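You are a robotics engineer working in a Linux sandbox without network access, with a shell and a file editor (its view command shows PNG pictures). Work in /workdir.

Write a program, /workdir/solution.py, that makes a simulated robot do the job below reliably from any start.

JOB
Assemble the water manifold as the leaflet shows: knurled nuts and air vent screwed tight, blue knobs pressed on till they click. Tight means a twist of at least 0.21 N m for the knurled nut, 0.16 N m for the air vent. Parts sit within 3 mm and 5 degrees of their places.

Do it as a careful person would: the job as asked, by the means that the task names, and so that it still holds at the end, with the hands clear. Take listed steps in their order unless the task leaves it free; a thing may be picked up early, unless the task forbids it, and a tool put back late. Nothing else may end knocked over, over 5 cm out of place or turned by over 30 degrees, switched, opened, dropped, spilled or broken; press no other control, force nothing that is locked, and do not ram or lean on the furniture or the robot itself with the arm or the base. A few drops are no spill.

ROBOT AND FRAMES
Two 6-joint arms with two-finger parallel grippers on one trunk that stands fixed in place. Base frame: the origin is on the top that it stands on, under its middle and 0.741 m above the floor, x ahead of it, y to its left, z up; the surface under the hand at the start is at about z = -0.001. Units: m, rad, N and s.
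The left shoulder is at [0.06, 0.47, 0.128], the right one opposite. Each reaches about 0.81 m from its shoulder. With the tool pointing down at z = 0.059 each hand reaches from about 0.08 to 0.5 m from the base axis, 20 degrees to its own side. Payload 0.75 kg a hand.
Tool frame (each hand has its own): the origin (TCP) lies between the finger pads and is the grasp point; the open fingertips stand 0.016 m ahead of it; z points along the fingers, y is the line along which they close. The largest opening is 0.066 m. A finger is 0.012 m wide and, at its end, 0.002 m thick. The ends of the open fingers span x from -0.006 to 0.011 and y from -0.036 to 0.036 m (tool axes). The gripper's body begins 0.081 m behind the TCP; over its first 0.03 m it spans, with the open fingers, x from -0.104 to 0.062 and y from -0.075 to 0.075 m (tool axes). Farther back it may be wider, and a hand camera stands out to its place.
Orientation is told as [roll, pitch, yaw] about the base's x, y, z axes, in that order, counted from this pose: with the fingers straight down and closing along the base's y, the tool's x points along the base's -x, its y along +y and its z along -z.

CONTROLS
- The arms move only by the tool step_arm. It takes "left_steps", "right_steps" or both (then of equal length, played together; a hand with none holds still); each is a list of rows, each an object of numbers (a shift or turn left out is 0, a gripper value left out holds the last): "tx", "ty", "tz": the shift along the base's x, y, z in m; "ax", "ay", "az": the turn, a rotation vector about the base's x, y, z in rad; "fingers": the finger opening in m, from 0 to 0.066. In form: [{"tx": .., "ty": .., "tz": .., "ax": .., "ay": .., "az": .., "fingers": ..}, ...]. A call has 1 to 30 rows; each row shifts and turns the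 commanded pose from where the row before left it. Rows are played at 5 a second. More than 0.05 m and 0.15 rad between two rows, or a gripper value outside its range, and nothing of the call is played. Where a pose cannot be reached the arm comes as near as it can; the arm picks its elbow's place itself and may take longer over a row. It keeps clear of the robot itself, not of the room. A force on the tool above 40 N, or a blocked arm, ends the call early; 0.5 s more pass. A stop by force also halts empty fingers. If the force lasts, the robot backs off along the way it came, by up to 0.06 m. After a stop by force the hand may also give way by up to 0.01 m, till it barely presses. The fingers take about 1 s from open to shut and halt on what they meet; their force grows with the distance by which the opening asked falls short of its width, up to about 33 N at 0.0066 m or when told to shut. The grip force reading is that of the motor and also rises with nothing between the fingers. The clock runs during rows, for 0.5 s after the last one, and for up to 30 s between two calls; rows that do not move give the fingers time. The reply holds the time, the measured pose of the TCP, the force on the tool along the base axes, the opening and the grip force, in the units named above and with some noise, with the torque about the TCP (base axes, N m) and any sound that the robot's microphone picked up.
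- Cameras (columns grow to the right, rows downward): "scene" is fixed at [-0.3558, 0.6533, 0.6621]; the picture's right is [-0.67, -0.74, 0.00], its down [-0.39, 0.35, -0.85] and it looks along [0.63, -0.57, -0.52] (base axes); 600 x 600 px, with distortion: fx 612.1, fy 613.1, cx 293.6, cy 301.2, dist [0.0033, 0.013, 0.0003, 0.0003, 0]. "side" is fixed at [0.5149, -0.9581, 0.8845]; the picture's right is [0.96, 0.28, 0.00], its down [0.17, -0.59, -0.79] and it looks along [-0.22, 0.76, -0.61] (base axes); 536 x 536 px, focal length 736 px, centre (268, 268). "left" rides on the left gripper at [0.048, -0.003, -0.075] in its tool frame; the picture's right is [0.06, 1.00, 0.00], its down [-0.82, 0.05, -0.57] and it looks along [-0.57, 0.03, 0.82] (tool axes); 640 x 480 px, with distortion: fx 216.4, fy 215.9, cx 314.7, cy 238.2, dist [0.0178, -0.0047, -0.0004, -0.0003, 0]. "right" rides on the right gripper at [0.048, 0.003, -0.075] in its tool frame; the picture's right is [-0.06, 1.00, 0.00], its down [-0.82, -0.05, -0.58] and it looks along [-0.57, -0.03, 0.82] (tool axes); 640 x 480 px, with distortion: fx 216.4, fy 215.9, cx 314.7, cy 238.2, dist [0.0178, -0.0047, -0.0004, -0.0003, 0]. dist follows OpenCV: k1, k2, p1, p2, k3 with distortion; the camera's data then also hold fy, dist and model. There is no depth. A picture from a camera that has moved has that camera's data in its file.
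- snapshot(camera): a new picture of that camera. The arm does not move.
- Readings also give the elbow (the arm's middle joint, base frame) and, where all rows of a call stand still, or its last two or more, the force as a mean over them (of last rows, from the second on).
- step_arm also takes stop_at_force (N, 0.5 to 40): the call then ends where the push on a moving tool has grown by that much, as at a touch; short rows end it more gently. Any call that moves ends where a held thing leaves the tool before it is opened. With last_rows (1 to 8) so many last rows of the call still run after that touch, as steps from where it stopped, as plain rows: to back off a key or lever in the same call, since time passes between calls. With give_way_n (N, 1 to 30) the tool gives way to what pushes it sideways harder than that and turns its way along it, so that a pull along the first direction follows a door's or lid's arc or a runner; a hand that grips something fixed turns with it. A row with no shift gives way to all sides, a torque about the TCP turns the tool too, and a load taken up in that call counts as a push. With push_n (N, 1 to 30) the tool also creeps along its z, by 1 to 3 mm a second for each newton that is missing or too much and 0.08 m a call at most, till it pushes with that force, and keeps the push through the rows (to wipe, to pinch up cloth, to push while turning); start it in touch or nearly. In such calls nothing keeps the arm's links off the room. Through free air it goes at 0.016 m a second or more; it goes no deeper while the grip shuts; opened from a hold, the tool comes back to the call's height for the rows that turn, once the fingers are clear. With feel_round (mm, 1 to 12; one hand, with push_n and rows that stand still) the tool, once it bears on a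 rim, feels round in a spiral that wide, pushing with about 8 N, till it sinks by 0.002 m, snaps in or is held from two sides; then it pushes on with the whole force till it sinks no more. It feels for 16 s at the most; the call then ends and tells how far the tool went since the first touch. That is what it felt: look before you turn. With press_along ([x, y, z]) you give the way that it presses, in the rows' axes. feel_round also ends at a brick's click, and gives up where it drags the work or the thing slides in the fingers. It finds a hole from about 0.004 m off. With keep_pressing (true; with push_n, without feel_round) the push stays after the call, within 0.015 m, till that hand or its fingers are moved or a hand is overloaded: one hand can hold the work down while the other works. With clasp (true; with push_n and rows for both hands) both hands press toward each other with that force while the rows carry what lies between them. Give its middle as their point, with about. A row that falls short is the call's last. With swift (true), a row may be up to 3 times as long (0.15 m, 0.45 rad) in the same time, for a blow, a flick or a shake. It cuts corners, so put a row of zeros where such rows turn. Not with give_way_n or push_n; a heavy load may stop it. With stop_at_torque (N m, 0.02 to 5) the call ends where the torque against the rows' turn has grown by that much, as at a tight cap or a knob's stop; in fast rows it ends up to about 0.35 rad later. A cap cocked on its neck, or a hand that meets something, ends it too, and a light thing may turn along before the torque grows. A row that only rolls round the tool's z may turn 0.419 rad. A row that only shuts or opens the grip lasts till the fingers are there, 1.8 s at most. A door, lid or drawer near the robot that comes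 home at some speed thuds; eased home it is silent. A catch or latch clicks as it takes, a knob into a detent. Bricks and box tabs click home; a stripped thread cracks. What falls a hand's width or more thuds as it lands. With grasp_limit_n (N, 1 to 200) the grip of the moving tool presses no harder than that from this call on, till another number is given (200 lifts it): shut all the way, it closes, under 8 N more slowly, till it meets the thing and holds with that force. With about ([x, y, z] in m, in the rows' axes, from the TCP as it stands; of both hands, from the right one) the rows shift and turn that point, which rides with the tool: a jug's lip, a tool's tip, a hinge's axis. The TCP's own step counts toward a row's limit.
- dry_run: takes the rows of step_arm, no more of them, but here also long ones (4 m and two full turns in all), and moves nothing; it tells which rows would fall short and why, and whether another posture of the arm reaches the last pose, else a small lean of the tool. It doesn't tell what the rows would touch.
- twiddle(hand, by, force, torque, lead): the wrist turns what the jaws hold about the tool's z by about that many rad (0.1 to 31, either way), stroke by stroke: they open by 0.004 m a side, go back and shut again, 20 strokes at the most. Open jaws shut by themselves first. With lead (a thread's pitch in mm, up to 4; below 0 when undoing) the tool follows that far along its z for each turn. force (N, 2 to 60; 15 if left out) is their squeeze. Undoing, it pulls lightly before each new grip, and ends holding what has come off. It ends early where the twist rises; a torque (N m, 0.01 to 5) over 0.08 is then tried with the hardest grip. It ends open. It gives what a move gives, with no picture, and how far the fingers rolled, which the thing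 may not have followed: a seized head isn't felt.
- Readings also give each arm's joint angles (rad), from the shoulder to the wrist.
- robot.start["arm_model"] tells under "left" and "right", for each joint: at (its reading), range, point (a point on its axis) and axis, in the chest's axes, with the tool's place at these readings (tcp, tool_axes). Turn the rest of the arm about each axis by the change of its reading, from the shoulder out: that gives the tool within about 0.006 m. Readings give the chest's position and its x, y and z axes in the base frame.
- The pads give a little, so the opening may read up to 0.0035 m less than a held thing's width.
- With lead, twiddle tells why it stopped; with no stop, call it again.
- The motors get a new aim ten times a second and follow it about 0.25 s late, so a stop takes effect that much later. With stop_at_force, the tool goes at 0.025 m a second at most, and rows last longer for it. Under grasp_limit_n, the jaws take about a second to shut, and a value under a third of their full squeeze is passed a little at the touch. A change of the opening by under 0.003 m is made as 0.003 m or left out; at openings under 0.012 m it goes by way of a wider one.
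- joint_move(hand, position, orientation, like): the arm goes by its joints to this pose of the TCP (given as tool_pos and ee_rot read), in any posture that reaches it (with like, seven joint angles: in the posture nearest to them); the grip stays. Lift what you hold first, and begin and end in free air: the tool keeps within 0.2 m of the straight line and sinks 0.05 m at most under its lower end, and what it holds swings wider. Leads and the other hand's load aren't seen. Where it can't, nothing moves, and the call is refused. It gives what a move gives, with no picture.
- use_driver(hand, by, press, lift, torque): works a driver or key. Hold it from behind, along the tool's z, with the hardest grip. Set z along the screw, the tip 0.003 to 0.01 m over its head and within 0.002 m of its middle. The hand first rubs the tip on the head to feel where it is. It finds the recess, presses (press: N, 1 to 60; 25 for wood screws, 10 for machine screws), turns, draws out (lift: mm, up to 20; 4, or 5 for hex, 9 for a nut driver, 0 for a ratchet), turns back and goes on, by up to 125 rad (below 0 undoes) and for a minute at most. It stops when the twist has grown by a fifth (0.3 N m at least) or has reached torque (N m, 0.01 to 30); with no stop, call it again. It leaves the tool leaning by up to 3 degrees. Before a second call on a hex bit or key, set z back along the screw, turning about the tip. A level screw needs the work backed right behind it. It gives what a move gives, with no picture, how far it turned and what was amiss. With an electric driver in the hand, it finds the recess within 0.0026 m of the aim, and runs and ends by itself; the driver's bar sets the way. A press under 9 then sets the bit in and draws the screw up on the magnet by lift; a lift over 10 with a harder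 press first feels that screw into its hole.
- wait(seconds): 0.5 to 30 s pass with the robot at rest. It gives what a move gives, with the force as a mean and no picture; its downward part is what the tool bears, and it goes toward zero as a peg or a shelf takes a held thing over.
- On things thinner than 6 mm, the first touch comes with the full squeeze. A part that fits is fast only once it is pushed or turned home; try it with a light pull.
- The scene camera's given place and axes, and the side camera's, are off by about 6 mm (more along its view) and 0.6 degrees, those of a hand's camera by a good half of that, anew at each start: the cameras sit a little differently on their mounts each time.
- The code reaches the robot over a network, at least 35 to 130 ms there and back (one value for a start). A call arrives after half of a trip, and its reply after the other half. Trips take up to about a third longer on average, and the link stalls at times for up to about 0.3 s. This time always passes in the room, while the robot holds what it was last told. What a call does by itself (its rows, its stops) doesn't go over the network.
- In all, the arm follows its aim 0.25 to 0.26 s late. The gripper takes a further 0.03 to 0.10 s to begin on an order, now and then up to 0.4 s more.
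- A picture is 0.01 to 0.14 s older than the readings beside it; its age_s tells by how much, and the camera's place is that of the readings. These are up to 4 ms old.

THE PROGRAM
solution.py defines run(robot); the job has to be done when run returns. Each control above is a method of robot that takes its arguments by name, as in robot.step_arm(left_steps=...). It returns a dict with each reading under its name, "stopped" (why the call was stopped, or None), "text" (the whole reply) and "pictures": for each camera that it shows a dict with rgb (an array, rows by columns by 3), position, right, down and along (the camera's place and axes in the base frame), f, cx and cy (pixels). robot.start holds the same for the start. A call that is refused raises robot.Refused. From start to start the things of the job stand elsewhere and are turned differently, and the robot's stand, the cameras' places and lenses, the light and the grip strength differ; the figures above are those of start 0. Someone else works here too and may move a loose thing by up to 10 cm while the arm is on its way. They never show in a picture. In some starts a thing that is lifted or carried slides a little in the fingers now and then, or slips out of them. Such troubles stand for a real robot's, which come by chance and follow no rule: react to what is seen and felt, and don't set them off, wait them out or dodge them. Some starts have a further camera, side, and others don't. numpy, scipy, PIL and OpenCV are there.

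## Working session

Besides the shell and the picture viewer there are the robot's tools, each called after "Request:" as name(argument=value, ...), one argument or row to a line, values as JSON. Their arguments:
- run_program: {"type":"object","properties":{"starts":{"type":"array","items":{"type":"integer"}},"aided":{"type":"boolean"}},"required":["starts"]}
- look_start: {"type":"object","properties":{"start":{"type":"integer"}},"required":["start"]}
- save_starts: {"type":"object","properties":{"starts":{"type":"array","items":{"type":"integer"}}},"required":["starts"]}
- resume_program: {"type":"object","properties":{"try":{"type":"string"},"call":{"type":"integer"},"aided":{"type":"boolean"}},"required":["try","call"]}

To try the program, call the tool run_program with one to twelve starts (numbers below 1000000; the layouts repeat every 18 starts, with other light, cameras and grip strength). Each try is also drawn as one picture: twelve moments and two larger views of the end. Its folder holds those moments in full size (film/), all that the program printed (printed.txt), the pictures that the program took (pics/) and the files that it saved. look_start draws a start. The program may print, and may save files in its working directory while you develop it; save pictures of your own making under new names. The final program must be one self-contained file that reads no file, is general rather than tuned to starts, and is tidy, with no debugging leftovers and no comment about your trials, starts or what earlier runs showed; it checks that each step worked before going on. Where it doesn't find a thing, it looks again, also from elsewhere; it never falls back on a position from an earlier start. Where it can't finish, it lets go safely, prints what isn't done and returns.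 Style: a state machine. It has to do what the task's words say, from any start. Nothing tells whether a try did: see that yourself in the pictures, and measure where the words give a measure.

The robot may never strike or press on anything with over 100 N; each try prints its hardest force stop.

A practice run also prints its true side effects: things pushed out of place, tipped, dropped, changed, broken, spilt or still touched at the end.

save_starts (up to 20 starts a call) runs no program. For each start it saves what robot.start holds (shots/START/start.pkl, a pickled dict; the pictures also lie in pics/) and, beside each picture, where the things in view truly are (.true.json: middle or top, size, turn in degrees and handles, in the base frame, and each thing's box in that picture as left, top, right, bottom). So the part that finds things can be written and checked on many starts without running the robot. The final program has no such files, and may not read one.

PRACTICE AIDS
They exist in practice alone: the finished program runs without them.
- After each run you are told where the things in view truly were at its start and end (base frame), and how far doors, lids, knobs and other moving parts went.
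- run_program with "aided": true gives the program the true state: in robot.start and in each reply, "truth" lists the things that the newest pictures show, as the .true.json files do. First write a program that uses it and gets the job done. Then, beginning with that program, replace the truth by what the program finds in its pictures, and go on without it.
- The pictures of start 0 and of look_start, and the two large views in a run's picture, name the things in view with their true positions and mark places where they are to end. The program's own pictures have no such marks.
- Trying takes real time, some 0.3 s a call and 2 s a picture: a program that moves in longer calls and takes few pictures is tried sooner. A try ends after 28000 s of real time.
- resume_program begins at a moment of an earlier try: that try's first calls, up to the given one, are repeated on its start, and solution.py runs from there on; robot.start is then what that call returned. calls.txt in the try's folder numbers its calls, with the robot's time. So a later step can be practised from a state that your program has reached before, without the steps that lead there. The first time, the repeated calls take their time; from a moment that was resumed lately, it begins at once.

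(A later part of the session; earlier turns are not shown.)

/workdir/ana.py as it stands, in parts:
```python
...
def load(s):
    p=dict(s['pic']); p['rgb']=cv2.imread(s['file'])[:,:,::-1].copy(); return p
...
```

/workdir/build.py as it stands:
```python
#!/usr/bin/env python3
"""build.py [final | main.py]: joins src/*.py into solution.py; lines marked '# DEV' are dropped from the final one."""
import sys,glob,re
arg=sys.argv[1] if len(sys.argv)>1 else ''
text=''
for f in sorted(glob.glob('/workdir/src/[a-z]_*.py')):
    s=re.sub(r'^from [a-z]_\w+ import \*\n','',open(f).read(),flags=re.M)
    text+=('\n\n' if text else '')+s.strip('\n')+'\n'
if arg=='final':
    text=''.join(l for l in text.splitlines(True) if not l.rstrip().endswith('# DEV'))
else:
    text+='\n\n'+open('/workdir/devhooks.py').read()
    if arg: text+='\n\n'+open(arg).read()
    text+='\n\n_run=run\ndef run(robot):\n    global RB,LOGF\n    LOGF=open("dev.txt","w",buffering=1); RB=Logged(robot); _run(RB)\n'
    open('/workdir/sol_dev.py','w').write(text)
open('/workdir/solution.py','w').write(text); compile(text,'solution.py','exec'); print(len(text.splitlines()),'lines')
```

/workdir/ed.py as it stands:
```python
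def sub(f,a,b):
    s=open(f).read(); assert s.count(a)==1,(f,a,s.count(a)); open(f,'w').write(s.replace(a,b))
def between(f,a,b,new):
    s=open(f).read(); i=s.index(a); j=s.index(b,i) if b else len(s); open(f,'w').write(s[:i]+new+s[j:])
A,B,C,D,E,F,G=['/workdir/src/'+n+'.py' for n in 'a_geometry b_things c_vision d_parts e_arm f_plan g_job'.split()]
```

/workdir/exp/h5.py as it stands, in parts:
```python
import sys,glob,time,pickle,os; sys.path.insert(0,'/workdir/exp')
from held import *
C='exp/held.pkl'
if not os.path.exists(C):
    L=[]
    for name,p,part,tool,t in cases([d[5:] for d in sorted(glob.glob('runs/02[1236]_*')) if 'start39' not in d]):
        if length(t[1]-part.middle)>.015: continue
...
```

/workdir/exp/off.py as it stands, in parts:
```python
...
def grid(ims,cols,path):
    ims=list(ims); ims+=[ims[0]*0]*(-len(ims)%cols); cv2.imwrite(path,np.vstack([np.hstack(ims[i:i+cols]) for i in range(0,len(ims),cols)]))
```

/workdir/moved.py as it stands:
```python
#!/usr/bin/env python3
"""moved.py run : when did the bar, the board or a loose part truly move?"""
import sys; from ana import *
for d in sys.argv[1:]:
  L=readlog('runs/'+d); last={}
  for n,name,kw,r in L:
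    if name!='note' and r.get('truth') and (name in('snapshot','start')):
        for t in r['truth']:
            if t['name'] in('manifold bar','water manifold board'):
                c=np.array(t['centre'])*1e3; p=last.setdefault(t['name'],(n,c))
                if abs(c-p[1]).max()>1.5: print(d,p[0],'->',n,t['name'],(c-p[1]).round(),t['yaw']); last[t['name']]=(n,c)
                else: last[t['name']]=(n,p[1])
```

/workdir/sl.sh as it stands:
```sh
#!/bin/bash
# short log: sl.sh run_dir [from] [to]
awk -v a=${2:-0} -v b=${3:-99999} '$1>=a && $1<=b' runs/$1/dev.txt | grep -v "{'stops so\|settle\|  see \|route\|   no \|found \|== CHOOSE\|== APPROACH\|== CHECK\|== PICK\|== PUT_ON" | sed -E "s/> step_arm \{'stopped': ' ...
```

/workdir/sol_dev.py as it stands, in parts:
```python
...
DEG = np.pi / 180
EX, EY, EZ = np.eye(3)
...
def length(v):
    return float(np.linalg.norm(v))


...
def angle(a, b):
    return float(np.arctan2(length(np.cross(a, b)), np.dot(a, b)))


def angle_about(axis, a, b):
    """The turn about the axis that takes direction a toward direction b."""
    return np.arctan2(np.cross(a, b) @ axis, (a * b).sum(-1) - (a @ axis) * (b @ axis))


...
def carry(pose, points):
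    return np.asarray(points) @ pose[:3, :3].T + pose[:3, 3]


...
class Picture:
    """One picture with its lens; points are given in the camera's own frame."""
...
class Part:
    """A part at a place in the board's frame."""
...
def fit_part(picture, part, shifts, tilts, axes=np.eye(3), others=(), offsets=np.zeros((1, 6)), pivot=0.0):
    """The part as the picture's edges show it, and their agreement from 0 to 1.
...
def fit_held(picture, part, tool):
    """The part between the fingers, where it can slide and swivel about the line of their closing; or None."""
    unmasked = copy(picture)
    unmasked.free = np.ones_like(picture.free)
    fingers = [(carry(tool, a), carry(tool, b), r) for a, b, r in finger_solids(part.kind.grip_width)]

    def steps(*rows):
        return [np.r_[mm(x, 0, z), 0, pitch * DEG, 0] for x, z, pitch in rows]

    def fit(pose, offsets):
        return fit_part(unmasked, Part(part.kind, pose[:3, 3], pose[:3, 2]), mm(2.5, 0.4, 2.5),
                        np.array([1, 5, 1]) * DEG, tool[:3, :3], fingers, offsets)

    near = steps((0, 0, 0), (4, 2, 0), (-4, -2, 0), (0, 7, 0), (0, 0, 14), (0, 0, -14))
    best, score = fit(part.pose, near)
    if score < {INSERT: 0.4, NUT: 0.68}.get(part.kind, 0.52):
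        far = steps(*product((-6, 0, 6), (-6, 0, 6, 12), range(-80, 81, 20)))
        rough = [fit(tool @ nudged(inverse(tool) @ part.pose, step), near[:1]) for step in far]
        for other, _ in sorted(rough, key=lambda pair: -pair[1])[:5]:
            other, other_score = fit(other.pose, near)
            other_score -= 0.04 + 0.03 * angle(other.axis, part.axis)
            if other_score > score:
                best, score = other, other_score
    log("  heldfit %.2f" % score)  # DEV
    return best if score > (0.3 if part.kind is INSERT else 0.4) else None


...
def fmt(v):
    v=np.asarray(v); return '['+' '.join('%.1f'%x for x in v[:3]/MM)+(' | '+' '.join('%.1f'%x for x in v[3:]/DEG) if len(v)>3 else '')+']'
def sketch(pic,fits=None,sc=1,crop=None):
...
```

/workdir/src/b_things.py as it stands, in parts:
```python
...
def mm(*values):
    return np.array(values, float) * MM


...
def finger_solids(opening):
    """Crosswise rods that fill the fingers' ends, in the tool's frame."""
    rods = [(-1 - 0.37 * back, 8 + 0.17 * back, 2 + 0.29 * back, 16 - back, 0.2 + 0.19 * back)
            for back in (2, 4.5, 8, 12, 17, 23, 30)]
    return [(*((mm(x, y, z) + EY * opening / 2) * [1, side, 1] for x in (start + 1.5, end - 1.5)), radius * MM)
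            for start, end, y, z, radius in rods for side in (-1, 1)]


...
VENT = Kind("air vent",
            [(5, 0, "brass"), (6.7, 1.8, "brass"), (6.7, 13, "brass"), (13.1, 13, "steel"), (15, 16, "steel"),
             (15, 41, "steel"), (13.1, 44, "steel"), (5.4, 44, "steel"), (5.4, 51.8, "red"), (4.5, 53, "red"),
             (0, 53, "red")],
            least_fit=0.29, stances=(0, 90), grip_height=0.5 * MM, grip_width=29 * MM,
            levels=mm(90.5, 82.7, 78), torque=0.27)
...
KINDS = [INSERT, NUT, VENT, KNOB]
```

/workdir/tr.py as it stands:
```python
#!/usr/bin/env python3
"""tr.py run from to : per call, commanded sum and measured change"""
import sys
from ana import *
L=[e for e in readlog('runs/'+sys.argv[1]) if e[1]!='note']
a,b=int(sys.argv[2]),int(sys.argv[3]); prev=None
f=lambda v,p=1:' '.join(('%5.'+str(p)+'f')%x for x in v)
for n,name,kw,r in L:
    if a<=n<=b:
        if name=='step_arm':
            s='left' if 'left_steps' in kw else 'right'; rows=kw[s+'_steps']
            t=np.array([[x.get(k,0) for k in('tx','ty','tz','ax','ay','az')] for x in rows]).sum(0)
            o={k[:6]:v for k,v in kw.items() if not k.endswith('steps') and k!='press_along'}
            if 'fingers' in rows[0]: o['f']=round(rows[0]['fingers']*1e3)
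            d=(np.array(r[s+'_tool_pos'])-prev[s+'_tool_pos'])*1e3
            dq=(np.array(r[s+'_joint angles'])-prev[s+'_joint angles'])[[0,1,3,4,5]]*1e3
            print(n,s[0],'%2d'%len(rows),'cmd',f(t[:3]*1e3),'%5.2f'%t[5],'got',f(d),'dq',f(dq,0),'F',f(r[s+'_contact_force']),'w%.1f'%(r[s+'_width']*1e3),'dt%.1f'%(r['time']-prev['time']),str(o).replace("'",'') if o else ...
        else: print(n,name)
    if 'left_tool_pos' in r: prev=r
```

View /workdir/v/a.png

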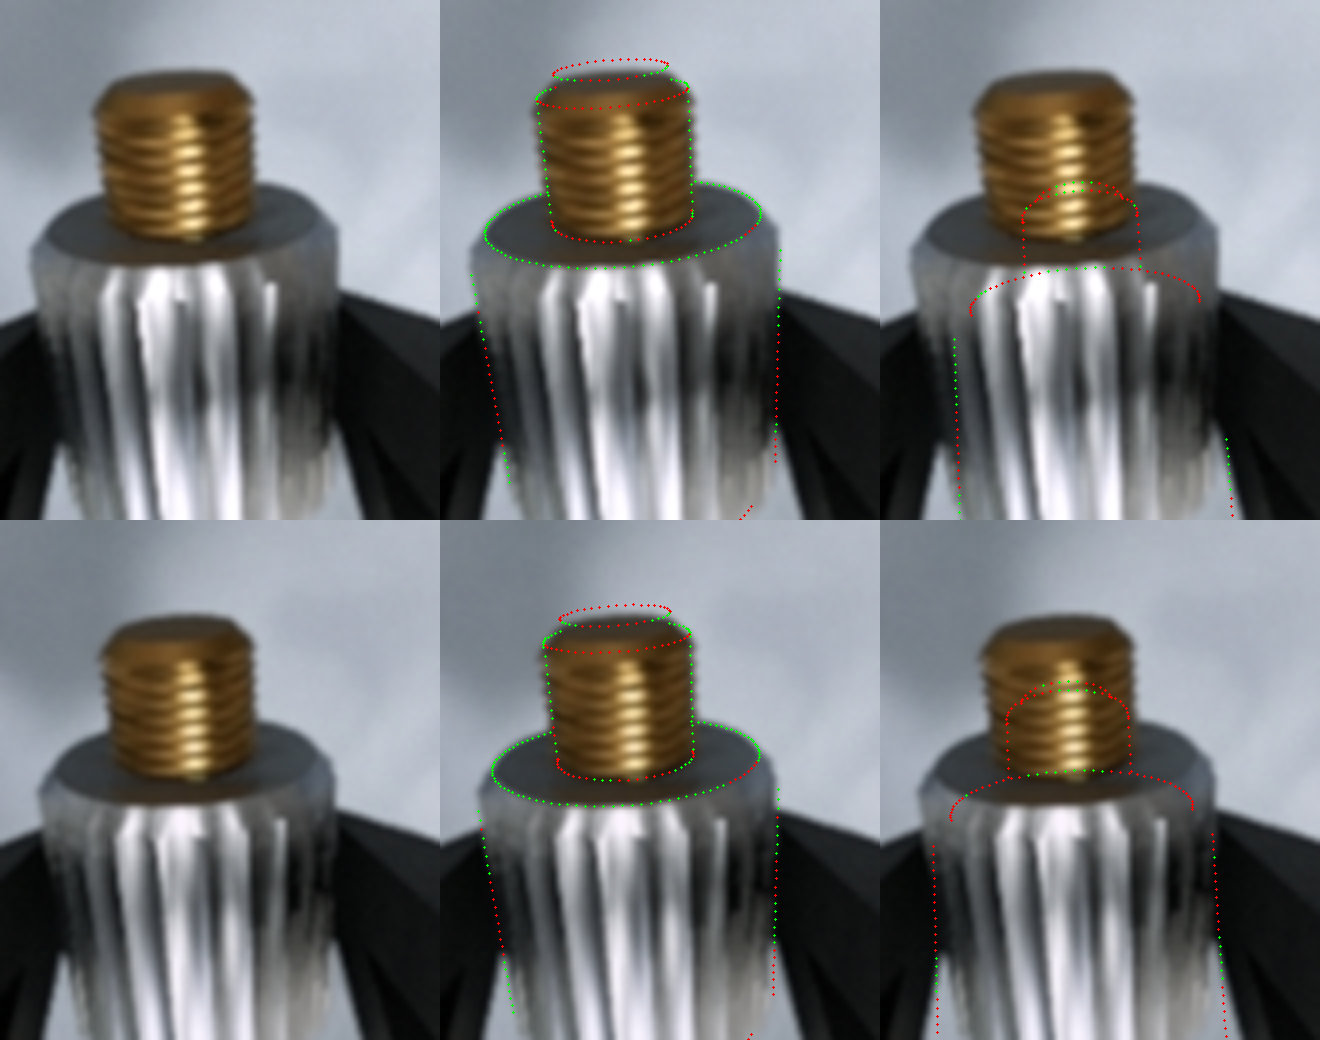

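```bash
cd /workdir; sed -i "s/runs\/02\[1236\]_\*/runs\/02[12368]_*/" exp/h5.py; rm exp/held.pkl; (OMP_NUM_THREADS=1 timeout 500 python3 exp/h5.py vent | tail -4 | cut -c1-200); cat > exp/h7.py <<'E'
import sys,pickle,dataclasses; sys.path.insert(0,'/workdir/exp')
from held import *
L=[l for l in pickle.load(open('exp/held.pkl','rb')) if l[3]==2]
cs=[]
for name,data,cam,k,mid,axis,tool,opening,tm,tt in L:
    if abs(angle(axis,EZ)/DEG-tt)>6: continue
    p=Picture(data); p.camera=cam; p.fits=[]; pitch=angle_about(tool[:3,1],axis,-tool[:3,2])/DEG
    if 'start65' in name and name[-3:] not in('541','652','768'): continue
    cs.append((name,p,mid,axis,tool,int(np.sign(pitch)*(abs(pitch)>40))))
def kind_of(v):
    r0,z1,r1,z2,r2,z3,r3,z4,r4,z5,r5=v
    return dataclasses.replace(VENT,profile=[(r0,0,'brass'),(r1,z1,'brass'),(r1,z2,'brass'),(r2,z2,'steel'),(r3,z3,'steel'),(r3,z4,'steel'),(r4,z5,'steel'),(r5,z5,'steel'),(r5,51.8,'red'),(r5-.9,53,'red'),(0,53,'red')])
def ev(v,show=False):
    K=kind_of(v); R={}; ims=[]
    for name,p,mid,axis,tool,g in cs:
        p.fits=[]
        fingers=[(carry(tool,a),carry(tool,b),r) for a,b,r in finger_solids(K.grip_width)]
        got,s=fit_part(p,Part(K,mid,axis),mm(2.5,.4,2.5),np.array([1,5,1])*DEG,tool[:3,:3],fingers,[np.r_[mm(x,0,z),0,0,0] for x,z in((0,0),(4,2),(-4,-2))])
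        R.setdefault(g,[]).append(s)
        if show and len(R[g])<3: ims.append(sketch(p,None,4,(85,40,205,225)))
    if show: print({g:np.round(r,2).tolist() for g,r in R.items()}); grid(ims,3,'v/a.png')
    return np.mean([np.mean(r) for r in R.values()])
v=np.array([5,1.8,6.7,13,13.1,16,15,41,13.1,44,5.4]); best=ev(v); print(len(cs),best)
for step in (1,.5,.25):
  for i in range(len(v)):
    for s in (-step,step):
        w=v.copy(); w[i]+=s; e=ev(w)
        if e>best+.002: v,best=w,e; break
  print(step,v,best,flush=True)
ev(v,True)
E
OMP_NUM_THREADS=1 timeout 500 python3 exp/h7.py | cut -c1-600
```

```text
028_start65 719 air vent pitch -89 2 0.45 [ 9.1 42.4]
('air vent', -1) 33 [[0.44, 0.44, 0.46, 0.49, 0.49], [1.76, 1.87, 2.84, 13.95, 14.52], [0.17, 0.94, 1.95, 42.38, 42.43]]
('air vent', 0) 33 [[0.71, 0.71, 0.77, 0.86, 0.86], [0.82, 0.83, 1.45, 1.93, 1.95], [0.12, 0.13, 0.37, 0.76, 0.77]]
('air vent', 1) 36 [[0.79, 0.79, 0.83, 0.87, 0.87], [0.52, 0.53, 0.9, 1.79, 1.8], [0.0, 0.08, 0.32, 0.74, 0.75]]
26 0.6935562145094177
1 [ 4.   1.8  6.7 13.  13.1 16.  15.  41.  13.1 44.   5.4] 0.7055600124951202
0.5 [ 4.   1.8  6.7 13.  13.1 16.  15.  41.  13.1 44.   5.4] 0.7055600124951202
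0.25 [ 4.   1.8  6.7 13.  13.1 16.  15.  41.  13.1 44.   5.4] 0.7055600124951202
{1: [0.82, 0.86, 0.84, 0.85, 0.83, 0.83, 0.82, 0.87, 0.87, 0.84, 0.79, 0.79], 0: [0.71, 0.86, 0.71, 0.77, 0.84, 0.73, 0.81, 0.84, 0.81, 0.74, 0.74], -1: [0.52, 0.48, 0.52]}
```

View /workdir/v/a.png

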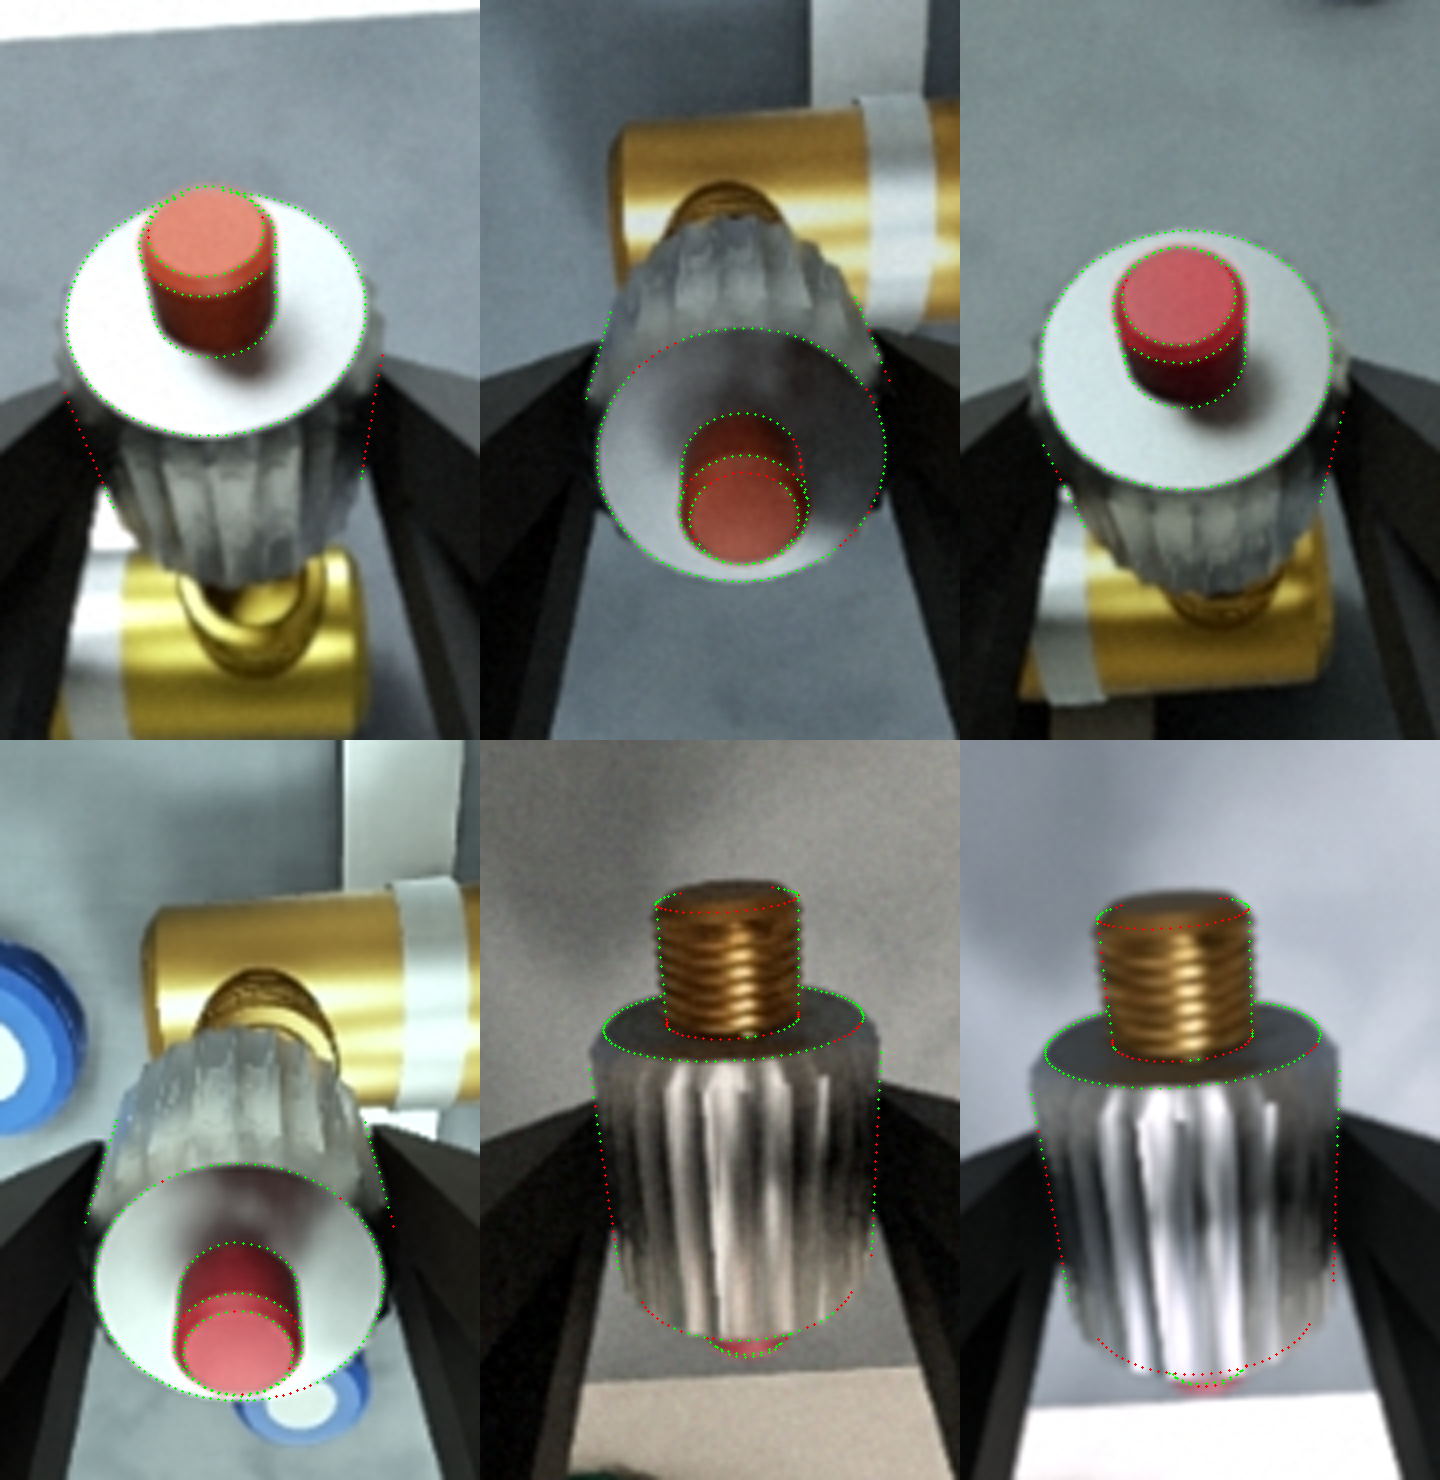

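```bash
cd /workdir; sed -i 's/^v=np.array(\[5,1.8,6.7,13,13.1,16/v=np.array([5.3,1.5,6.7,12,13.1,15/; s/for step in (1,.5,.25)/for step in (.4,.2)/' exp/h7.py; OMP_NUM_THREADS=1 timeout 500 python3 exp/h7.py | cut -c1-600; cat > exp/h8.py <<'E'
import sys,pickle; sys.path.insert(0,'/workdir/exp')
from held import *
LAST=[]; sol_dev.log=lambda *a:LAST.append(a[0])
for name,data,cam,k,mid,axis,tool,opening,tm,tt in pickle.load(open('exp/held.pkl','rb')):
    part=Part(KINDS[k],mid,axis)
    if abs(part.tilt/DEG-tt)<6 and length(tm-mid)<.005: continue
    p=Picture(data); p.camera=cam; p.fits=[]; got=fit_held(p,part,tool)
    print(name,part.kind.name,'prior t%d'%(part.tilt/DEG),fmt(mid-tm),'true',tt,'near %.2f'%max(f.score for f in p.fits[:6]),LAST[-1],got and (round(got.tilt/DEG),fmt(got.middle-tm)))
E
OMP_NUM_THREADS=1 python3 exp/h8.py | head -30
```

```text
26 0.7174694439048714
0.4 [ 5.7  1.5  7.1 12.  13.1 15.  15.  41.  13.1 44.   5.4] 0.7299560733286543
0.2 [ 5.7  1.5  7.1 12.  13.1 15.  15.  41.  13.1 44.   5.4] 0.7299560733286543
{1: [0.82, 0.85, 0.84, 0.86, 0.83, 0.82, 0.82, 0.86, 0.87, 0.85, 0.79, 0.79], 0: [0.71, 0.86, 0.71, 0.77, 0.84, 0.74, 0.81, 0.84, 0.81, 0.74, 0.74], -1: [0.59, 0.56, 0.59]}
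021_start43 391 air vent prior t8 [-1.2 1.4 3.8] true 2 near 0.86   heldfit 0.86 (1, '[-0.3 1.4 0.7]')
022_start10 379 air vent prior t7 [-0.9 0.2 -1.3] true 1 near 0.57   heldfit 0.57 (4, '[-1.6 0.4 -1.3]')
022_start10 453 valve knob prior t0 [-1.6 1.7 6.6] true 1 near 0.62   heldfit 0.62 (2, '[-1.2 0.3 -0.2]')
022_start13 350 air vent prior t1 [-3.5 1.9 1.0] true 8 near 0.79   heldfit 0.79 (8, '[-0.4 1.6 0.4]')
022_start41 132 knurled nut prior t7 [0.1 0.8 -0.8] true 0 near 0.83   heldfit 0.83 (0, '[0.4 1.1 0.9]')
/022_start6 616 valve knob prior t7 [-1.1 0.1 -0.7] true 1 near 0.73   heldfit 0.73 (1, '[-1.1 -0.0 -0.3]')
/022_start8 149 knurled nut prior t8 [-0.7 -0.6 0.8] true 2 near 0.94   heldfit 0.94 (2, '[-0.6 -0.7 1.7]')
/022_start8 484 air vent prior t0 [3.4 1.0 0.4] true 16 near 0.53   heldfit 0.53 (13, '[-0.1 1.2 -0.4]')
/022_start9 382 air vent prior t0 [-1.3 1.1 1.4] true 9 near 0.59   heldfit 0.59 (8, '[0.7 1.0 -0.1]')
/022_start9 444 valve knob prior t7 [-1.4 -0.0 -2.4] true 1 near 0.57   heldfit 0.57 (1, '[-1.8 -0.1 1.6]')
023_start47 667 valve knob prior t7 [-0.6 0.2 -1.7] true 1 near 0.69   heldfit 0.69 (0, '[0.7 0.9 -0.9]')
023_start59 139 knurled nut prior t14 [-1.8 1.3 -5.4] true 16 near 0.93   heldfit 0.93 (16, '[-1.1 0.7 0.2]')
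023_start59 447 valve knob prior t8 [0.3 -1.1 -1.3] true 1 near 0.67   heldfit 0.67 (1, '[0.4 -1.1 -0.3]')
023_start66 452 valve knob prior t7 [-1.3 0.5 -1.7] true 0 near 0.71   heldfit 0.71 (1, '[-0.9 1.2 -1.1]')
026_start51 59 valve insert prior t111 [1.0 1.0 -4.7] true 104 near 0.55   heldfit 0.55 (104, '[1.1 0.1 0.6]')
028_start57 450 air vent prior t7 [-0.8 0.5 0.3] true 1 near 0.85   heldfit 0.85 (1, '[-0.6 0.4 0.2]')
028_start65 105 valve insert prior t0 [0.1 0.4 8.4] true 1 near 0.55   heldfit 0.55 (3, '[-1.8 0.6 4.5]')
028_start65 768 air vent prior t7 [-1.8 0.8 0.4] true 1 near 0.81   heldfit 0.81 (1, '[-1.3 0.5 0.5]')
028_start77 447 valve knob prior t8 [-0.5 -0.8 -0.0] true 0 near 0.61   heldfit 0.61 (1, '[-0.4 -0.2 0.3]')
028_start77 552 valve knob prior t7 [-1.2 1.4 1.8] true 1 near 0.61   heldfit 0.61 (2, '[-0.9 1.1 0.9]')
```

```bash
cd /workdir; python3 - <<'E'
from ed import *
sub(B,'[(5, 0, "brass"), (6.7, 1.8, "brass"), (6.7, 13, "brass"), (13.1, 13, "steel"), (15, 16, "steel"),','[(5.6, 0, "brass"), (7, 1.5, "brass"), (7, 12, "brass"), (13.1, 12, "steel"), (15, 15, "steel"),')
sub(D,'other_score -= 0.04 + 0.03 * angle(other.axis, part.axis)','other_score -= 0.06 + 0.06 * angle(other.axis, part.axis)')
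E
python3 build.py; OMP_NUM_THREADS=1 timeout 500 python3 exp/h5.py | tail -18 | cut -c1-200; ./sl.sh 028_start60 62 92 | cut -c1-170; python3 tr.py 028_start60 72 90 | cut -c1-200 | head -30
```

```text
1962 lines
022_start13 38 valve insert pitch 67 2 0.61 [4.5 0.3]
/022_start8 59 valve insert pitch 0 1 0.59 [4.5 1.1]
023_start47 41 valve insert pitch 21 0 0.46 [2.3 5.9]
028_start65 47 valve insert pitch 21 1 0.65 [6.7 1.1]
028_start65 105 valve insert pitch 0 0 0.55 [4.9 1.9]
028_start65 105 valve insert pitch 0 1 0.54 [6.9 3.6]
028_start65 105 valve insert pitch 0 2 0.57 [4.8 0.2]
028_start69 223 knurled nut pitch 29 2 0.97 [2.6 5.4]
('air vent', -1) 33 [[0.55, 0.55, 0.57, 0.6, 0.6], [0.59, 0.59, 1.19, 1.93, 1.94], [0.26, 0.3, 0.77, 1.25, 1.27]]
('air vent', 0) 33 [[0.71, 0.71, 0.77, 0.86, 0.86], [0.8, 0.83, 1.45, 1.93, 1.96], [0.13, 0.14, 0.37, 0.74, 0.8]]
('air vent', 1) 36 [[0.79, 0.79, 0.84, 0.87, 0.87], [0.51, 0.53, 0.89, 1.78, 1.79], [0.01, 0.06, 0.37, 0.73, 0.75]]
('knurled nut', -1) 6 [[0.62, 0.62, 0.72, 0.82, 0.82], [0.62, 0.63, 0.87, 1.07, 1.07], [0.39, 0.4, 0.5, 0.58, 0.58]]
('knurled nut', 0) 450 [[0.61, 0.68, 0.81, 0.97, 0.99], [0.22, 0.49, 1.09, 1.97, 3.11], [0.0, 0.08, 0.49, 2.27, 5.39]]
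('knurled nut', 1) 3 [[0.94, 0.94, 0.94, 0.94, 0.94], [0.74, 0.74, 0.74, 0.75, 0.75], [0.06, 0.06, 0.06, 0.08, 0.08]]
('valve insert', -1) 18 [[0.49, 0.5, 0.58, 0.61, 0.61], [1.41, 1.7, 2.39, 3.14, 3.15], [0.2, 0.3, 0.38, 2.94, 3.02]]
('valve insert', 0) 381 [[0.35, 0.41, 0.53, 0.62, 0.69], [0.2, 0.54, 1.36, 2.9, 6.91], [0.0, 0.05, 0.44, 1.35, 5.88]]
('valve insert', 1) 54 [[0.47, 0.48, 0.54, 0.62, 0.63], [0.55, 0.79, 1.37, 3.25, 4.54], [0.05, 0.16, 0.68, 1.92, 2.59]]
('valve knob', 0) 420 [[0.49, 0.58, 0.65, 0.72, 0.96], [0.19, 0.58, 1.45, 2.45, 3.84], [0.0, 0.08, 0.71, 1.84, 2.19]]
63 again q 0.50 e 0.69 shows 1.00 err[1.1 -0.5 0.0] t0/0
69 width 11.6 29.7 [3.1 -0.2 13.4]
72 heldfit 0.49
72 held 0.49 [3.7 -0.1 13.1] change [0.5 -0.1 -0.4] 0.3 err[0.4 0.3 -0.9] t1/0
76 proud [0.1 -0.9 4.1] [ 0.7 -1.1 17. ]
77 > FELT [0.0038, 0.0003, -0.0065]}
78 proud [4.5 -0.2 -3.1] [-0.8 3.6 -0.6]
78 == PRESS_HOME t199 real 312 cpu 22
81 press 25 [4.3 0.0 1.2] 
83 press 30 [3.1 -0.2 -1.9] 
84 > the force on the tool passed its limit at 42 N (the readings are from after the stop)
85 press 30 [2.7 -0.0 -2.3] 
90 CHECK valve insert 0.64 like 0.42 up 0.4 1 err[0.3 0.4 1.1] t1/0
90 move l insert [-62.8 185.0 23.0] t0 -> ASIDE [-207.5 -17.5 15.0] cost 8.3 pitch 0 lean 0/0 open 29
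92 again q 0.47 e 0.67 shows 1.00 err[0.6 0.3 -0.0] t0/0
72 snapshot
73 l  3 cmd   2.1   2.3 -14.8 -0.00 got   1.1  -0.5 -10.2 dq    -2    10    17     0   -28 F   0.3  -1.0   3.4 w11.6 dt1.5  
74 l  2 cmd   0.4   4.9   0.1 -0.00 got   0.0   4.1  -3.0 dq     0     0    11    -7     5 F   0.0   0.9   1.3 w11.6 dt1.1  
75 l  2 cmd   0.1  -5.9  19.7  0.01 got  -0.1  -2.9   1.5 dq     0    -3     0     5   -12 F   4.4  -9.5  -0.4 w11.6 dt1.1  
76 l  5 cmd  -0.5   1.0 -33.1 -0.01 got   0.2  -0.7  -6.6 dq     0     3    15     2   -26 F   0.7  -1.1  17.0 w11.6 dt1.6  
77 l  6 cmd   0.0   0.0   0.0  0.00 got   3.6   0.3  -6.6 dq   -14     7    13    14   -23 F  -5.1   6.6   7.1 w11.6 dt16.9 {push_n: 4, feel_r: 3} 
78 joint_move
79 l  1 cmd   0.0   0.0   0.0  0.00 got   0.0   0.0  -0.1 dq     0     0     0     0     0 F   2.1  -4.7   0.6 w12.2 dt1.3 {grasp_: 6, f: 0} 
80 l 12 cmd   0.0   0.0   0.0  0.00 got  -0.8   0.4  -3.4 dq     0   -23    48     5   -59 F  -4.0   9.2  25.7 w12.9 dt3.1 {push_n: 25} 
81 joint_move
82 l 12 cmd   0.0   0.0   0.0  0.00 got  -1.4   0.2  -3.1 dq     0   -26    56     7   -72 F  -5.1  12.6  32.2 w13.2 dt3.1 {push_n: 30} 
83 joint_move
84 l 12 cmd   0.0   0.0   0.0  0.00 got  -0.5  -0.1   0.2 dq    -1   -26    47     5   -61 F  -0.3   1.4   4.4 w13.5 dt3.2 {push_n: 30} STOP
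85 joint_move
86 l  1 cmd   0.0   0.0   0.0  0.00 got   0.8   0.1   0.4 dq     0     0    -1    -5     0 F  -0.1   2.4  -0.5 w25.4 dt1.1 {grasp_: 200, f: 26} 
87 l  6 cmd   1.6   1.4  61.4  0.01 got   1.7   0.4  49.0 dq     0   -40  -103    -7   145 F  -0.6  -0.7  -4.7 w25.4 dt1.8  
88 l  1 cmd   0.0   0.0   0.0  0.00 got  -0.1  -0.4   0.6 dq     0    -2    -2     3     0 F   0.8  -3.6  -4.0 w65.3 dt1.3 {grasp_: 200, f: 66} 
89 l  6 cmd  -4.4  -1.3 -18.1  0.03 got  -3.3  -0.5   0.8 dq    15    87  -147   -23   183 F  -3.3  10.0  -2.8 w65.3 dt2.0  
90 snapshot
```

```bash
cd /workdir; awk '$1>=582 && $1<=606' runs/028_start58/dev.txt | cut -c1-150; python3 tr.py 028_start58 586 600 | cut -c1-170 | head -30; awk '$1>=582 && $1<=597' runs/028_start74/dev.txt | cut -c1-150;  python3 tr.py 028_start74 585 592 | cut -c1-170 | head -30
```

```text
582   width 36.7 32.8 [3.0 0.3 12.2]
583 == PUT_ON t1150 real 1767 cpu 56
583   route 42 crowd 11
586   see right bar 0.63 n 468 [-0.4 -0.2 0.9 | 0.2 -0.1 -0.1]
586   see right board 0.93 n 139 [-0.3 -0.0 0.6 | -0.0 -0.0 0.0]
586   heldfit 0.69
586   held 0.69 [3.6 0.2 11.6] change [0.6 0.2 -0.6] 0.8 err[-0.6 -0.5 -0.6] t1/1
587     settle [-0.8 -0.5 1.8 | 0.1 0.0 -0.1]
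588     settle [1.0 0.9 2.4 | 0.6 -0.2 -0.2]
589     settle [-0.1 0.2 3.4 | 0.5 0.0 -0.3]
590   proud [3.4 1.1 2.5] [ 1.3  5.  14.4]
591    > step_arm {'the right tool went since the first touch': [-0.0008, 0.0003, -0.0022]}
592   proud [2.6 1.5 0.0] [0.3 4.8 2.4]
592 == PRESS_HOME t1183 real 1830 cpu 57
595   press 22 [2.9 0.9 5.7] 
597   press 27 [3.2 0.7 5.2] 
599   press 30 [4.7 1.9 -0.0] 
600 == CHECK t1197 real 1867 cpu 57
602   route 11 crowd 10
604   see right bar 0.68 n 606 [1.1 -0.2 1.0 | 0.2 -0.1 -0.1]
604   see right board 0.95 n 183 [0.1 0.2 0.2 | 0.0 0.0 0.0]
604   CHECK valve knob 0.79 like 0.52 up 1.6 1 err[-0.8 -0.0 -0.5] t1/0
604 == PRESS_HOME t1203 real 1871 cpu 57
586 snapshot
587 r  4 cmd  -4.3   1.1 -16.2  0.02 got  -1.1   0.9 -16.0 dq     3    14    29     0   -38 F   1.2   1.7   3.2 w36.7 dt1.7  
588 r  2 cmd  -1.3  -3.1  -0.0 -0.00 got  -0.9  -1.8  -0.7 dq     2     0     2     0     7 F  -0.2  -2.7   0.5 w36.7 dt1.0  
589 r  2 cmd   2.6   2.4   0.0 -0.00 got   0.8   0.5  -0.9 dq     0     2     0    -3    -5 F  -0.9  -5.4   1.1 w36.7 dt1.0  
590 r  4 cmd   3.6  -1.2  -9.6 -0.01 got   2.7   1.7  -6.2 dq    -7     0    19     5   -35 F   1.3   5.0  14.4 w36.3 dt1.5  
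591 r  6 cmd   0.0   0.0   0.0  0.00 got  -0.9   0.5  -2.2 dq     0    19   -21     4    26 F  -8.9 -22.1   4.6 w36.3 dt16.8 {push_n: 4, feel_r: 3} 
592 joint_move
593 r  1 cmd   0.0   0.0   0.0  0.00 got   0.0   0.0   0.0 dq     0     0     0     0     0 F   1.8   6.2   4.7 w36.3 dt0.8 {grasp_: 200, f: 0} 
594 r 12 cmd   0.0   0.0   0.0  0.00 got  -0.3  -0.3  -0.3 dq     2   -33    55     0   -63 F  -2.4  -4.3  26.9 w35.9 dt3.2 {push_n: 22} 
595 joint_move
596 r 12 cmd   0.0   0.0   0.0  0.00 got  -0.4  -0.2  -0.6 dq     2   -33    57     0   -71 F  -3.6  -8.6  31.0 w35.9 dt3.0 {push_n: 27} 
597 joint_move
598 r 12 cmd   0.0   0.0   0.0  0.00 got   1.2   1.8  -4.3 dq     2   -31    70    -4  -100 F  -2.7  -8.6  27.5 w35.9 dt3.0 {push_n: 30} 
599 joint_move
600 r  1 cmd   0.0   0.0   0.0  0.00 got   0.5   0.4  -0.3 dq     0     0     0    -1    -1 F   1.4   4.1   1.2 w47.6 dt1.1 {grasp_: 200, f: 48} 
582 == PUT_ON t1102 real 1745 cpu 56
582   route 37 crowd 9
585   see right bar 0.64 n 653 [-0.0 -0.3 0.5 | 0.1 0.2 0.0]
585   see right board 0.97 n 183 [0.1 0.3 0.3 | -0.0 0.0 -0.0]
585   heldfit 0.61
585   held 0.61 [4.6 0.1 10.1] change [2.0 0.1 -0.7] 1.0 err[-0.9 0.9 0.8] t1/0
586     settle [0.0 -0.9 0.3 | -0.1 -0.1 -0.2]
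587     settle [0.8 0.7 4.3 | 0.4 -0.4 0.0]
588     settle [-0.5 0.6 0.2 | 0.3 -0.1 0.2]
589   proud [0.8 1.1 6.7] [ 3.8 13.7  3.4]
590    > step_arm {'stopped': 'stopped in row 6 (right hand): it sank and bears again, or is held from two sides; the commanded pose is now the measur
591   proud [0.3 -0.2 -1.2] [2.  5.9 0.7]
591 == PRESS_HOME t1124 real 1778 cpu 57
593    > step_arm {'heard': 'snap'}
594   press 22 [2.3 -0.8 -4.5] snap
595 == CHECK t1129 real 1791 cpu 57
597   route 9 crowd 10
585 snapshot
586 r  4 cmd   5.6  -1.9 -16.8  0.00 got   3.5   0.4 -13.8 dq    -8     4    37     7   -40 F   0.1   3.7   3.1 w36.7 dt1.5  
587 r  2 cmd   0.2  -2.0  -0.1 -0.01 got  -0.4  -1.6  -4.0 dq     0     3     8     0     0 F   1.1   4.8   3.0 w36.7 dt1.1  
588 r  2 cmd   0.6   1.9  30.5  0.00 got   1.1   0.5   4.7 dq     0    -1   -12    -5     9 F  -0.8  -0.5  -5.3 w36.7 dt1.0  
589 r  5 cmd  -1.2   0.1 -16.8  0.01 got   0.2   1.2  -5.3 dq     0   -11    35     2   -42 F   3.8  13.7   3.4 w36.7 dt1.6  
590 r  6 cmd   0.0   0.0   0.0  0.00 got  -0.9  -1.4  -7.7 dq    -2   -35    89     5   -84 F   0.2   1.7   1.6 w36.7 dt6.9 {push_n: 4, feel_r: 3} STOP
591 joint_move
592 r  1 cmd   0.0   0.0   0.0  0.00 got   0.0   0.0   0.0 dq     0     0     0     0     0 F   1.5   5.4   2.0 w36.7 dt0.8 {grasp_: 200, f: 0} 
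```

```bash
cd /workdir; awk '$1>=604 && $1<=620' runs/028_start58/dev.txt | grep -v "see\|settle" | cut -c1-150 | head -8; awk '$1>=608 && $1<=632' runs/028_start69/dev.txt | grep -v "see\|settle" | cut -c1-150; python3 moved.py $(ls runs | grep ^028) | cut -c1-170 | head -50
```

```text
604   CHECK valve knob 0.79 like 0.52 up 1.6 1 err[-0.8 -0.0 -0.5] t1/0
604 == PRESS_HOME t1203 real 1871 cpu 57
613    > step_arm {'heard': 'snap'}
614   press 22 [-0.5 -1.6 0.2] snap
615 == CHECK t1218 real 1892 cpu 57
617   route 7 crowd 10
619   CHECK valve knob 0.75 like 0.53 up 0.3 1 err[-0.6 0.1 -0.5] t1/0
619 == CHOOSE t1223 real 1896 cpu 58
608 == PUT_ON t1228 real 1844 cpu 60
608   route 26 crowd 15
610   heldfit 0.69
610   held 0.69 [3.2 -0.0 9.3] change [-0.3 -0.0 -0.8] 1.3 err[-0.4 -0.9 0.4] t1/1
616   proud [0.3 1.6 3.7] [ 1.1 -2.4 20.5]
617    > step_arm {'stopped': 'stopped in row 6 (right hand): it sank and bears again, or is held from two sides; the commanded pose is now the measur
618   proud [-0.5 0.7 -5.6] [ 0.  -0.7  1.9]
618 == PRESS_HOME t1247 real 1873 cpu 60
620    > step_arm {'heard': 'snap'}
621   press 22 [-0.4 0.9 -3.7] snap
622 == CHECK t1253 real 1887 cpu 60
624   route 13 crowd 16
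626   CHECK valve knob 0.75 like 0.50 up -0.4 1 err[-0.8 -0.3 0.6] t1/0
626 == CHOOSE t1259 real 1892 cpu 61
626 == APPROACH t1259 real 1892 cpu 61
626   move r e knob [-125.4 -242.2 9.6] t0 -> seat 40 cost 5.7 pitch 0 lean 0/0 open 53
626   route 43 crowd 254
629   again q 0.87 e 0.56 shows 1.00 err[-0.8 -0.5 0.6] t0/0
629 == PICK t1270 real 1900 cpu 62
028_start74 249 -> 290 manifold bar [1. 2. 0.] -79.0
028_start77 572 -> 582 manifold bar [ 2. -1.  0.] -90.0
028_start84 129 -> 145 manifold bar [ 0. -2.  0.] -78.0
```

```bash
cd /workdir; grep -c "TROUBLE.*left the tool" runs/0{18,19,20,21,22,23,28}_*/dev.txt 2>/dev/null | grep -v ":0"; grep -h "TROUBLE" runs/0{21,22,23,28}_*/dev.txt | cut -d' ' -f2- | cut -c1-70 | sort | uniq -c | sort -rn; grep "fingers missed\|bar is not" runs/023_*/dev.txt | cut -c1-120; ls -d runs/0{18,19,20,21,22,23,28}_* | wc -l
```

```text
runs/021_start41/dev.txt:1
runs/028_start65/dev.txt:2
     15 TROUBLE no air vent is in sight
      9 TROUBLE the right hand does not see the manifold
      9 TROUBLE the left arm cannot reach there
      7 TROUBLE no knurled nut is in sight
      5 TROUBLE the fingers missed the knurled nut
      3 TROUBLE the knurled nut is not seen clearly
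      2 TROUBLE the left arm did not get through (stopped in row 7 (left hand)
      2 TROUBLE the air vent is not where it was
      1 TROUBLE the valve knob is not where it was
      1 TROUBLE the left arm did not get through (stopped in row 6 (left hand)
      1 TROUBLE the knurled nut is not on its port
      1 TROUBLE the knurled nut does not go on
      1 TROUBLE the fingers missed the valve knob
      1 TROUBLE the bar is not where it was
      1 TROUBLE the air vent is not on its port
      1 TROUBLE no knurled nut is in reach
      1 TROUBLE no air vent is in reach
runs/023_start42/dev.txt:379 TROUBLE the fingers missed the knurled nut
runs/023_start50/dev.txt:522 TROUBLE the fingers missed the valve knob
runs/023_start50/dev.txt:531 TROUBLE the bar is not where it was
runs/023_start52/dev.txt:160 TROUBLE the fingers missed the knurled nut
runs/023_start56/dev.txt:285 TROUBLE the fingers missed the knurled nut
40
```

```bash
cd /workdir; for x in "42 368 398" "50 512 548" "52 150 180" "56 275 305"; do set -- $x; echo "# $1"; awk -v a=$2 -v b=$3 '$1>=a && $1<=b' runs/023_start$1/dev.txt | grep -v "settle\|route\|== \|found valve knob\|found air\|board" | grep -v "see .* bar 0.[6-9]" | cut -c1-130 | head -14; done
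```

```text
# 42
370   see right bar 0.00 n 0 [-0.0 0.0 0.0 | 0.0 -0.0 -0.0]
370   again q 0.76 e 0.96 shows 1.00 err[0.0 0.3 -0.2] t0/0
378   width 0.0 25.8 [2.7 0.1 11.8]
379 TROUBLE the fingers missed the knurled nut
390   see right bar 0.00 n 0 [0.0 -0.0 0.0 | -0.0 -0.0 0.0]
394   see left bar 0.51 n 182 [0.2 -0.6 -0.3 | -0.0 0.1 -0.2]
398   see left bar 0.49 n 83 [0.2 0.0 0.5 | -0.0 0.1 0.1]
398   found knurled nut [-245.3 201.6 -0.1] 0 err[0.9 0.9 -0.1] t0/0 q 0.87 e 0.94 shows 1.00
398   move r ed nut [-245.3 201.6 -0.1] t0 -> ASIDE [5.0 -177.5 8.0] cost 12.2 pitch 22 lean 22/22 open 48
# 50
515   see left bar 0.42 n 47 [-0.1 0.8 0.8 | -0.1 -0.1 0.3]
515   again q 0.86 e 0.51 shows 1.00 err[-1.0 1.3 -0.4] t0/0
521   width 0.0 24.5 [3.6 0.1 12.4]
522 TROUBLE the fingers missed the valve knob
528   see left bar 0.45 n 121 [0.0 1.2 0.9 | -0.0 -0.3 0.4]
529   see left bar 0.44 n 117 [0.0 1.3 0.9 | 0.0 -0.4 0.4]
531 TROUBLE the bar is not where it was
538   see left bar 0.58 n 333 [0.1 -0.3 -0.3 | 0.1 0.0 0.0]
540   see left bar 0.00 n 0 [0.0 0.0 0.0 | 0.0 0.0 -0.0]
# 52
153   see left bar 0.54 n 96 [-0.1 -0.6 -0.4 | -0.0 0.0 -0.0]
153   again q 0.97 e 0.75 shows 1.00 err[0.9 0.1 -0.1] t0/0
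159   width 0.0 26.1 [3.1 -0.3 14.1]
160 TROUBLE the fingers missed the knurled nut
166   see left bar 0.52 n 214 [-0.8 0.5 0.1 | -0.0 0.0 0.0]
168   see left bar 0.49 n 21 [0.4 -0.3 -0.0 | 0.0 0.0 0.0]
170   see left bar 0.51 n 115 [-0.1 0.3 -0.3 | 0.0 0.0 -0.1]
178   see right bar 0.00 n 0 [0.0 0.0 0.0 | 0.0 -0.0 -0.0]
178   found knurled nut [131.1 247.5 8.0] 0 err[1.2 -0.5 -0.0] t0/0 q 0.86 e 0.82 shows 1.00
178   found knurled nut [44.3 80.8 7.9] 0 err[1.2 -1.2 -0.1] t0/0 q 0.88 e 0.80 shows 1.00
178   found knurled nut [74.6 -4.0 7.9] 0 err[0.8 -2.1 -0.1] t0/0 q 0.84 e 0.72 shows 1.00
178   found knurled nut [13.5 191.8 8.1] 0 err[0.8 0.2 0.1] t0/0 q 0.68 e 0.83 shows 1.00
178   move l ed nut [13.5 191.8 8.1] t0 -> seat 100 cost 1.4 pitch 0 lean 0/0 open 48
# 56
275   CHECK knurled nut 0.82 like 0.55 up -0.2 1 err[-0.3 0.6 0.2] t1/0
275   move l ed nut [109.6 227.0 8.0] t0 -> seat -20 cost 2.1 pitch 0 lean 0/0 open 48
278   see left bar 0.38 n 7 [0.5 0.0 0.5 | -0.0 0.1 0.1]
278   again q 0.97 e 0.80 shows 1.00 err[1.2 -0.2 -0.1] t0/0
284   width 0.0 26.2 [3.7 0.4 14.1]
285 TROUBLE the fingers missed the knurled nut
291   see left bar 0.59 n 230 [0.4 0.3 -0.1 | -0.0 -0.0 -0.1]
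303   see right bar 0.00 n 0 [0.0 0.0 0.0 | 0.0 0.0 -0.0]
303   found knurled nut [59.8 -47.0 8.0] 0 err[-1.3 0.6 0.0] t0/0 q 0.49 e 0.95 shows 1.00
303   found knurled nut [59.3 253.7 8.0] 0 err[0.9 0.2 0.0] t0/0 q 0.39 e 0.93 shows 1.00
303   move l ed nut [59.3 253.7 8.0] t0 -> seat -20 cost 1.5 pitch 0 lean 0/0 open 48
```

```bash
cd /workdir; python3 - <<'E'
import glob,re,numpy as np
for f in sorted(glob.glob('runs/02[38]_*/dev.txt')):
    R={}; st=''
    for l in open(f):
        m=re.match(r'\d+ == (\w+)',l)
        if m: st=m.group(1); first=True
        m=re.match(r'\d+\s+see (\w+) bar ([\d.]+) n (\d+)',l)
        if m and (st in('PUT_ON','CHECK') or st=='SURVEY' and first): R.setdefault(st[0]+m.group(1)[0],[]).append(float(m.group(2))); first=False
    print(f[5:16],' '.join('%s %.2f/%.2f'%(k,min(v),np.median(v)) for k,v in sorted(R.items())))
E
ls runs/023_start50/dbg | grep nobar
```

```text
023_start39 
023_start42 Cl 0.65/0.71 Cr 0.62/0.71 Pl 0.64/0.68 Pr 0.60/0.68 Sl 0.71/0.71 Sr 0.77/0.77
023_start47 Cl 0.67/0.69 Cr 0.62/0.65 Pl 0.65/0.68 Pr 0.61/0.67 Sl 0.71/0.71
023_start50 Cl 0.55/0.61 Cr 0.57/0.63 Pl 0.56/0.60 Pr 0.56/0.62 Sl 0.45/0.63
023_start51 Cl 0.75/0.76 Pl 0.73/0.74 Sl 0.25/0.25
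023_start52 Cl 0.62/0.67 Cr 0.61/0.69 Pl 0.64/0.67 Pr 0.60/0.67 Sl 0.52/0.62
023_start53 Cl 0.61/0.65 Cr 0.66/0.69 Pl 0.61/0.66 Pr 0.64/0.66 Sl 0.67/0.67
023_start56 Cl 0.67/0.70 Cr 0.68/0.72 Pl 0.65/0.70 Pr 0.67/0.71 Sl 0.59/0.67
023_start59 Cl 0.66/0.70 Cr 0.70/0.70 Pl 0.66/0.70 Pr 0.62/0.70 Sl 0.76/0.76
023_start66 Cl 0.64/0.68 Cr 0.68/0.69 Pl 0.63/0.69 Pr 0.65/0.70 Sl 0.74/0.74
028_start57 Cl 0.63/0.67 Cr 0.64/0.66 Pl 0.64/0.67 Pr 0.60/0.64 Sl 0.67/0.67
028_start58 Cl 0.69/0.72 Cr 0.66/0.69 Pl 0.72/0.73 Pr 0.63/0.68 Sl 0.77/0.77
028_start60 Cl 0.56/0.63 Cr 0.69/0.71 Pl 0.57/0.60 Pr 0.64/0.69 Sl 0.62/0.62
028_start64 Cl 0.62/0.65 Cr 0.65/0.69 Pl 0.61/0.65 Pr 0.60/0.68 Sl 0.68/0.68
028_start65 Cl 0.70/0.73 Cr 0.64/0.68 Pl 0.69/0.72 Pr 0.61/0.67 Sl 0.65/0.72
028_start67 Cl 0.57/0.61 Cr 0.61/0.64 Pl 0.55/0.61 Pr 0.57/0.61 Sl 0.63/0.63
028_start69 Cl 0.66/0.70 Cr 0.65/0.67 Pl 0.64/0.67 Pr 0.65/0.68 Sl 0.77/0.77
028_start74 Cl 0.60/0.65 Cr 0.64/0.65 Pl 0.59/0.64 Pr 0.62/0.66 Sl 0.68/0.68
028_start77 Cl 0.65/0.69 Cr 0.58/0.60 Pl 0.68/0.72 Pr 0.57/0.63 Sl 0.75/0.75
028_start84 Cl 0.61/0.65 Cr 0.59/0.60 Pl 0.63/0.66 Pr 0.52/0.57 Sl 0.73/0.73
0528_nobar.jpg
0529_nobar.jpg
```

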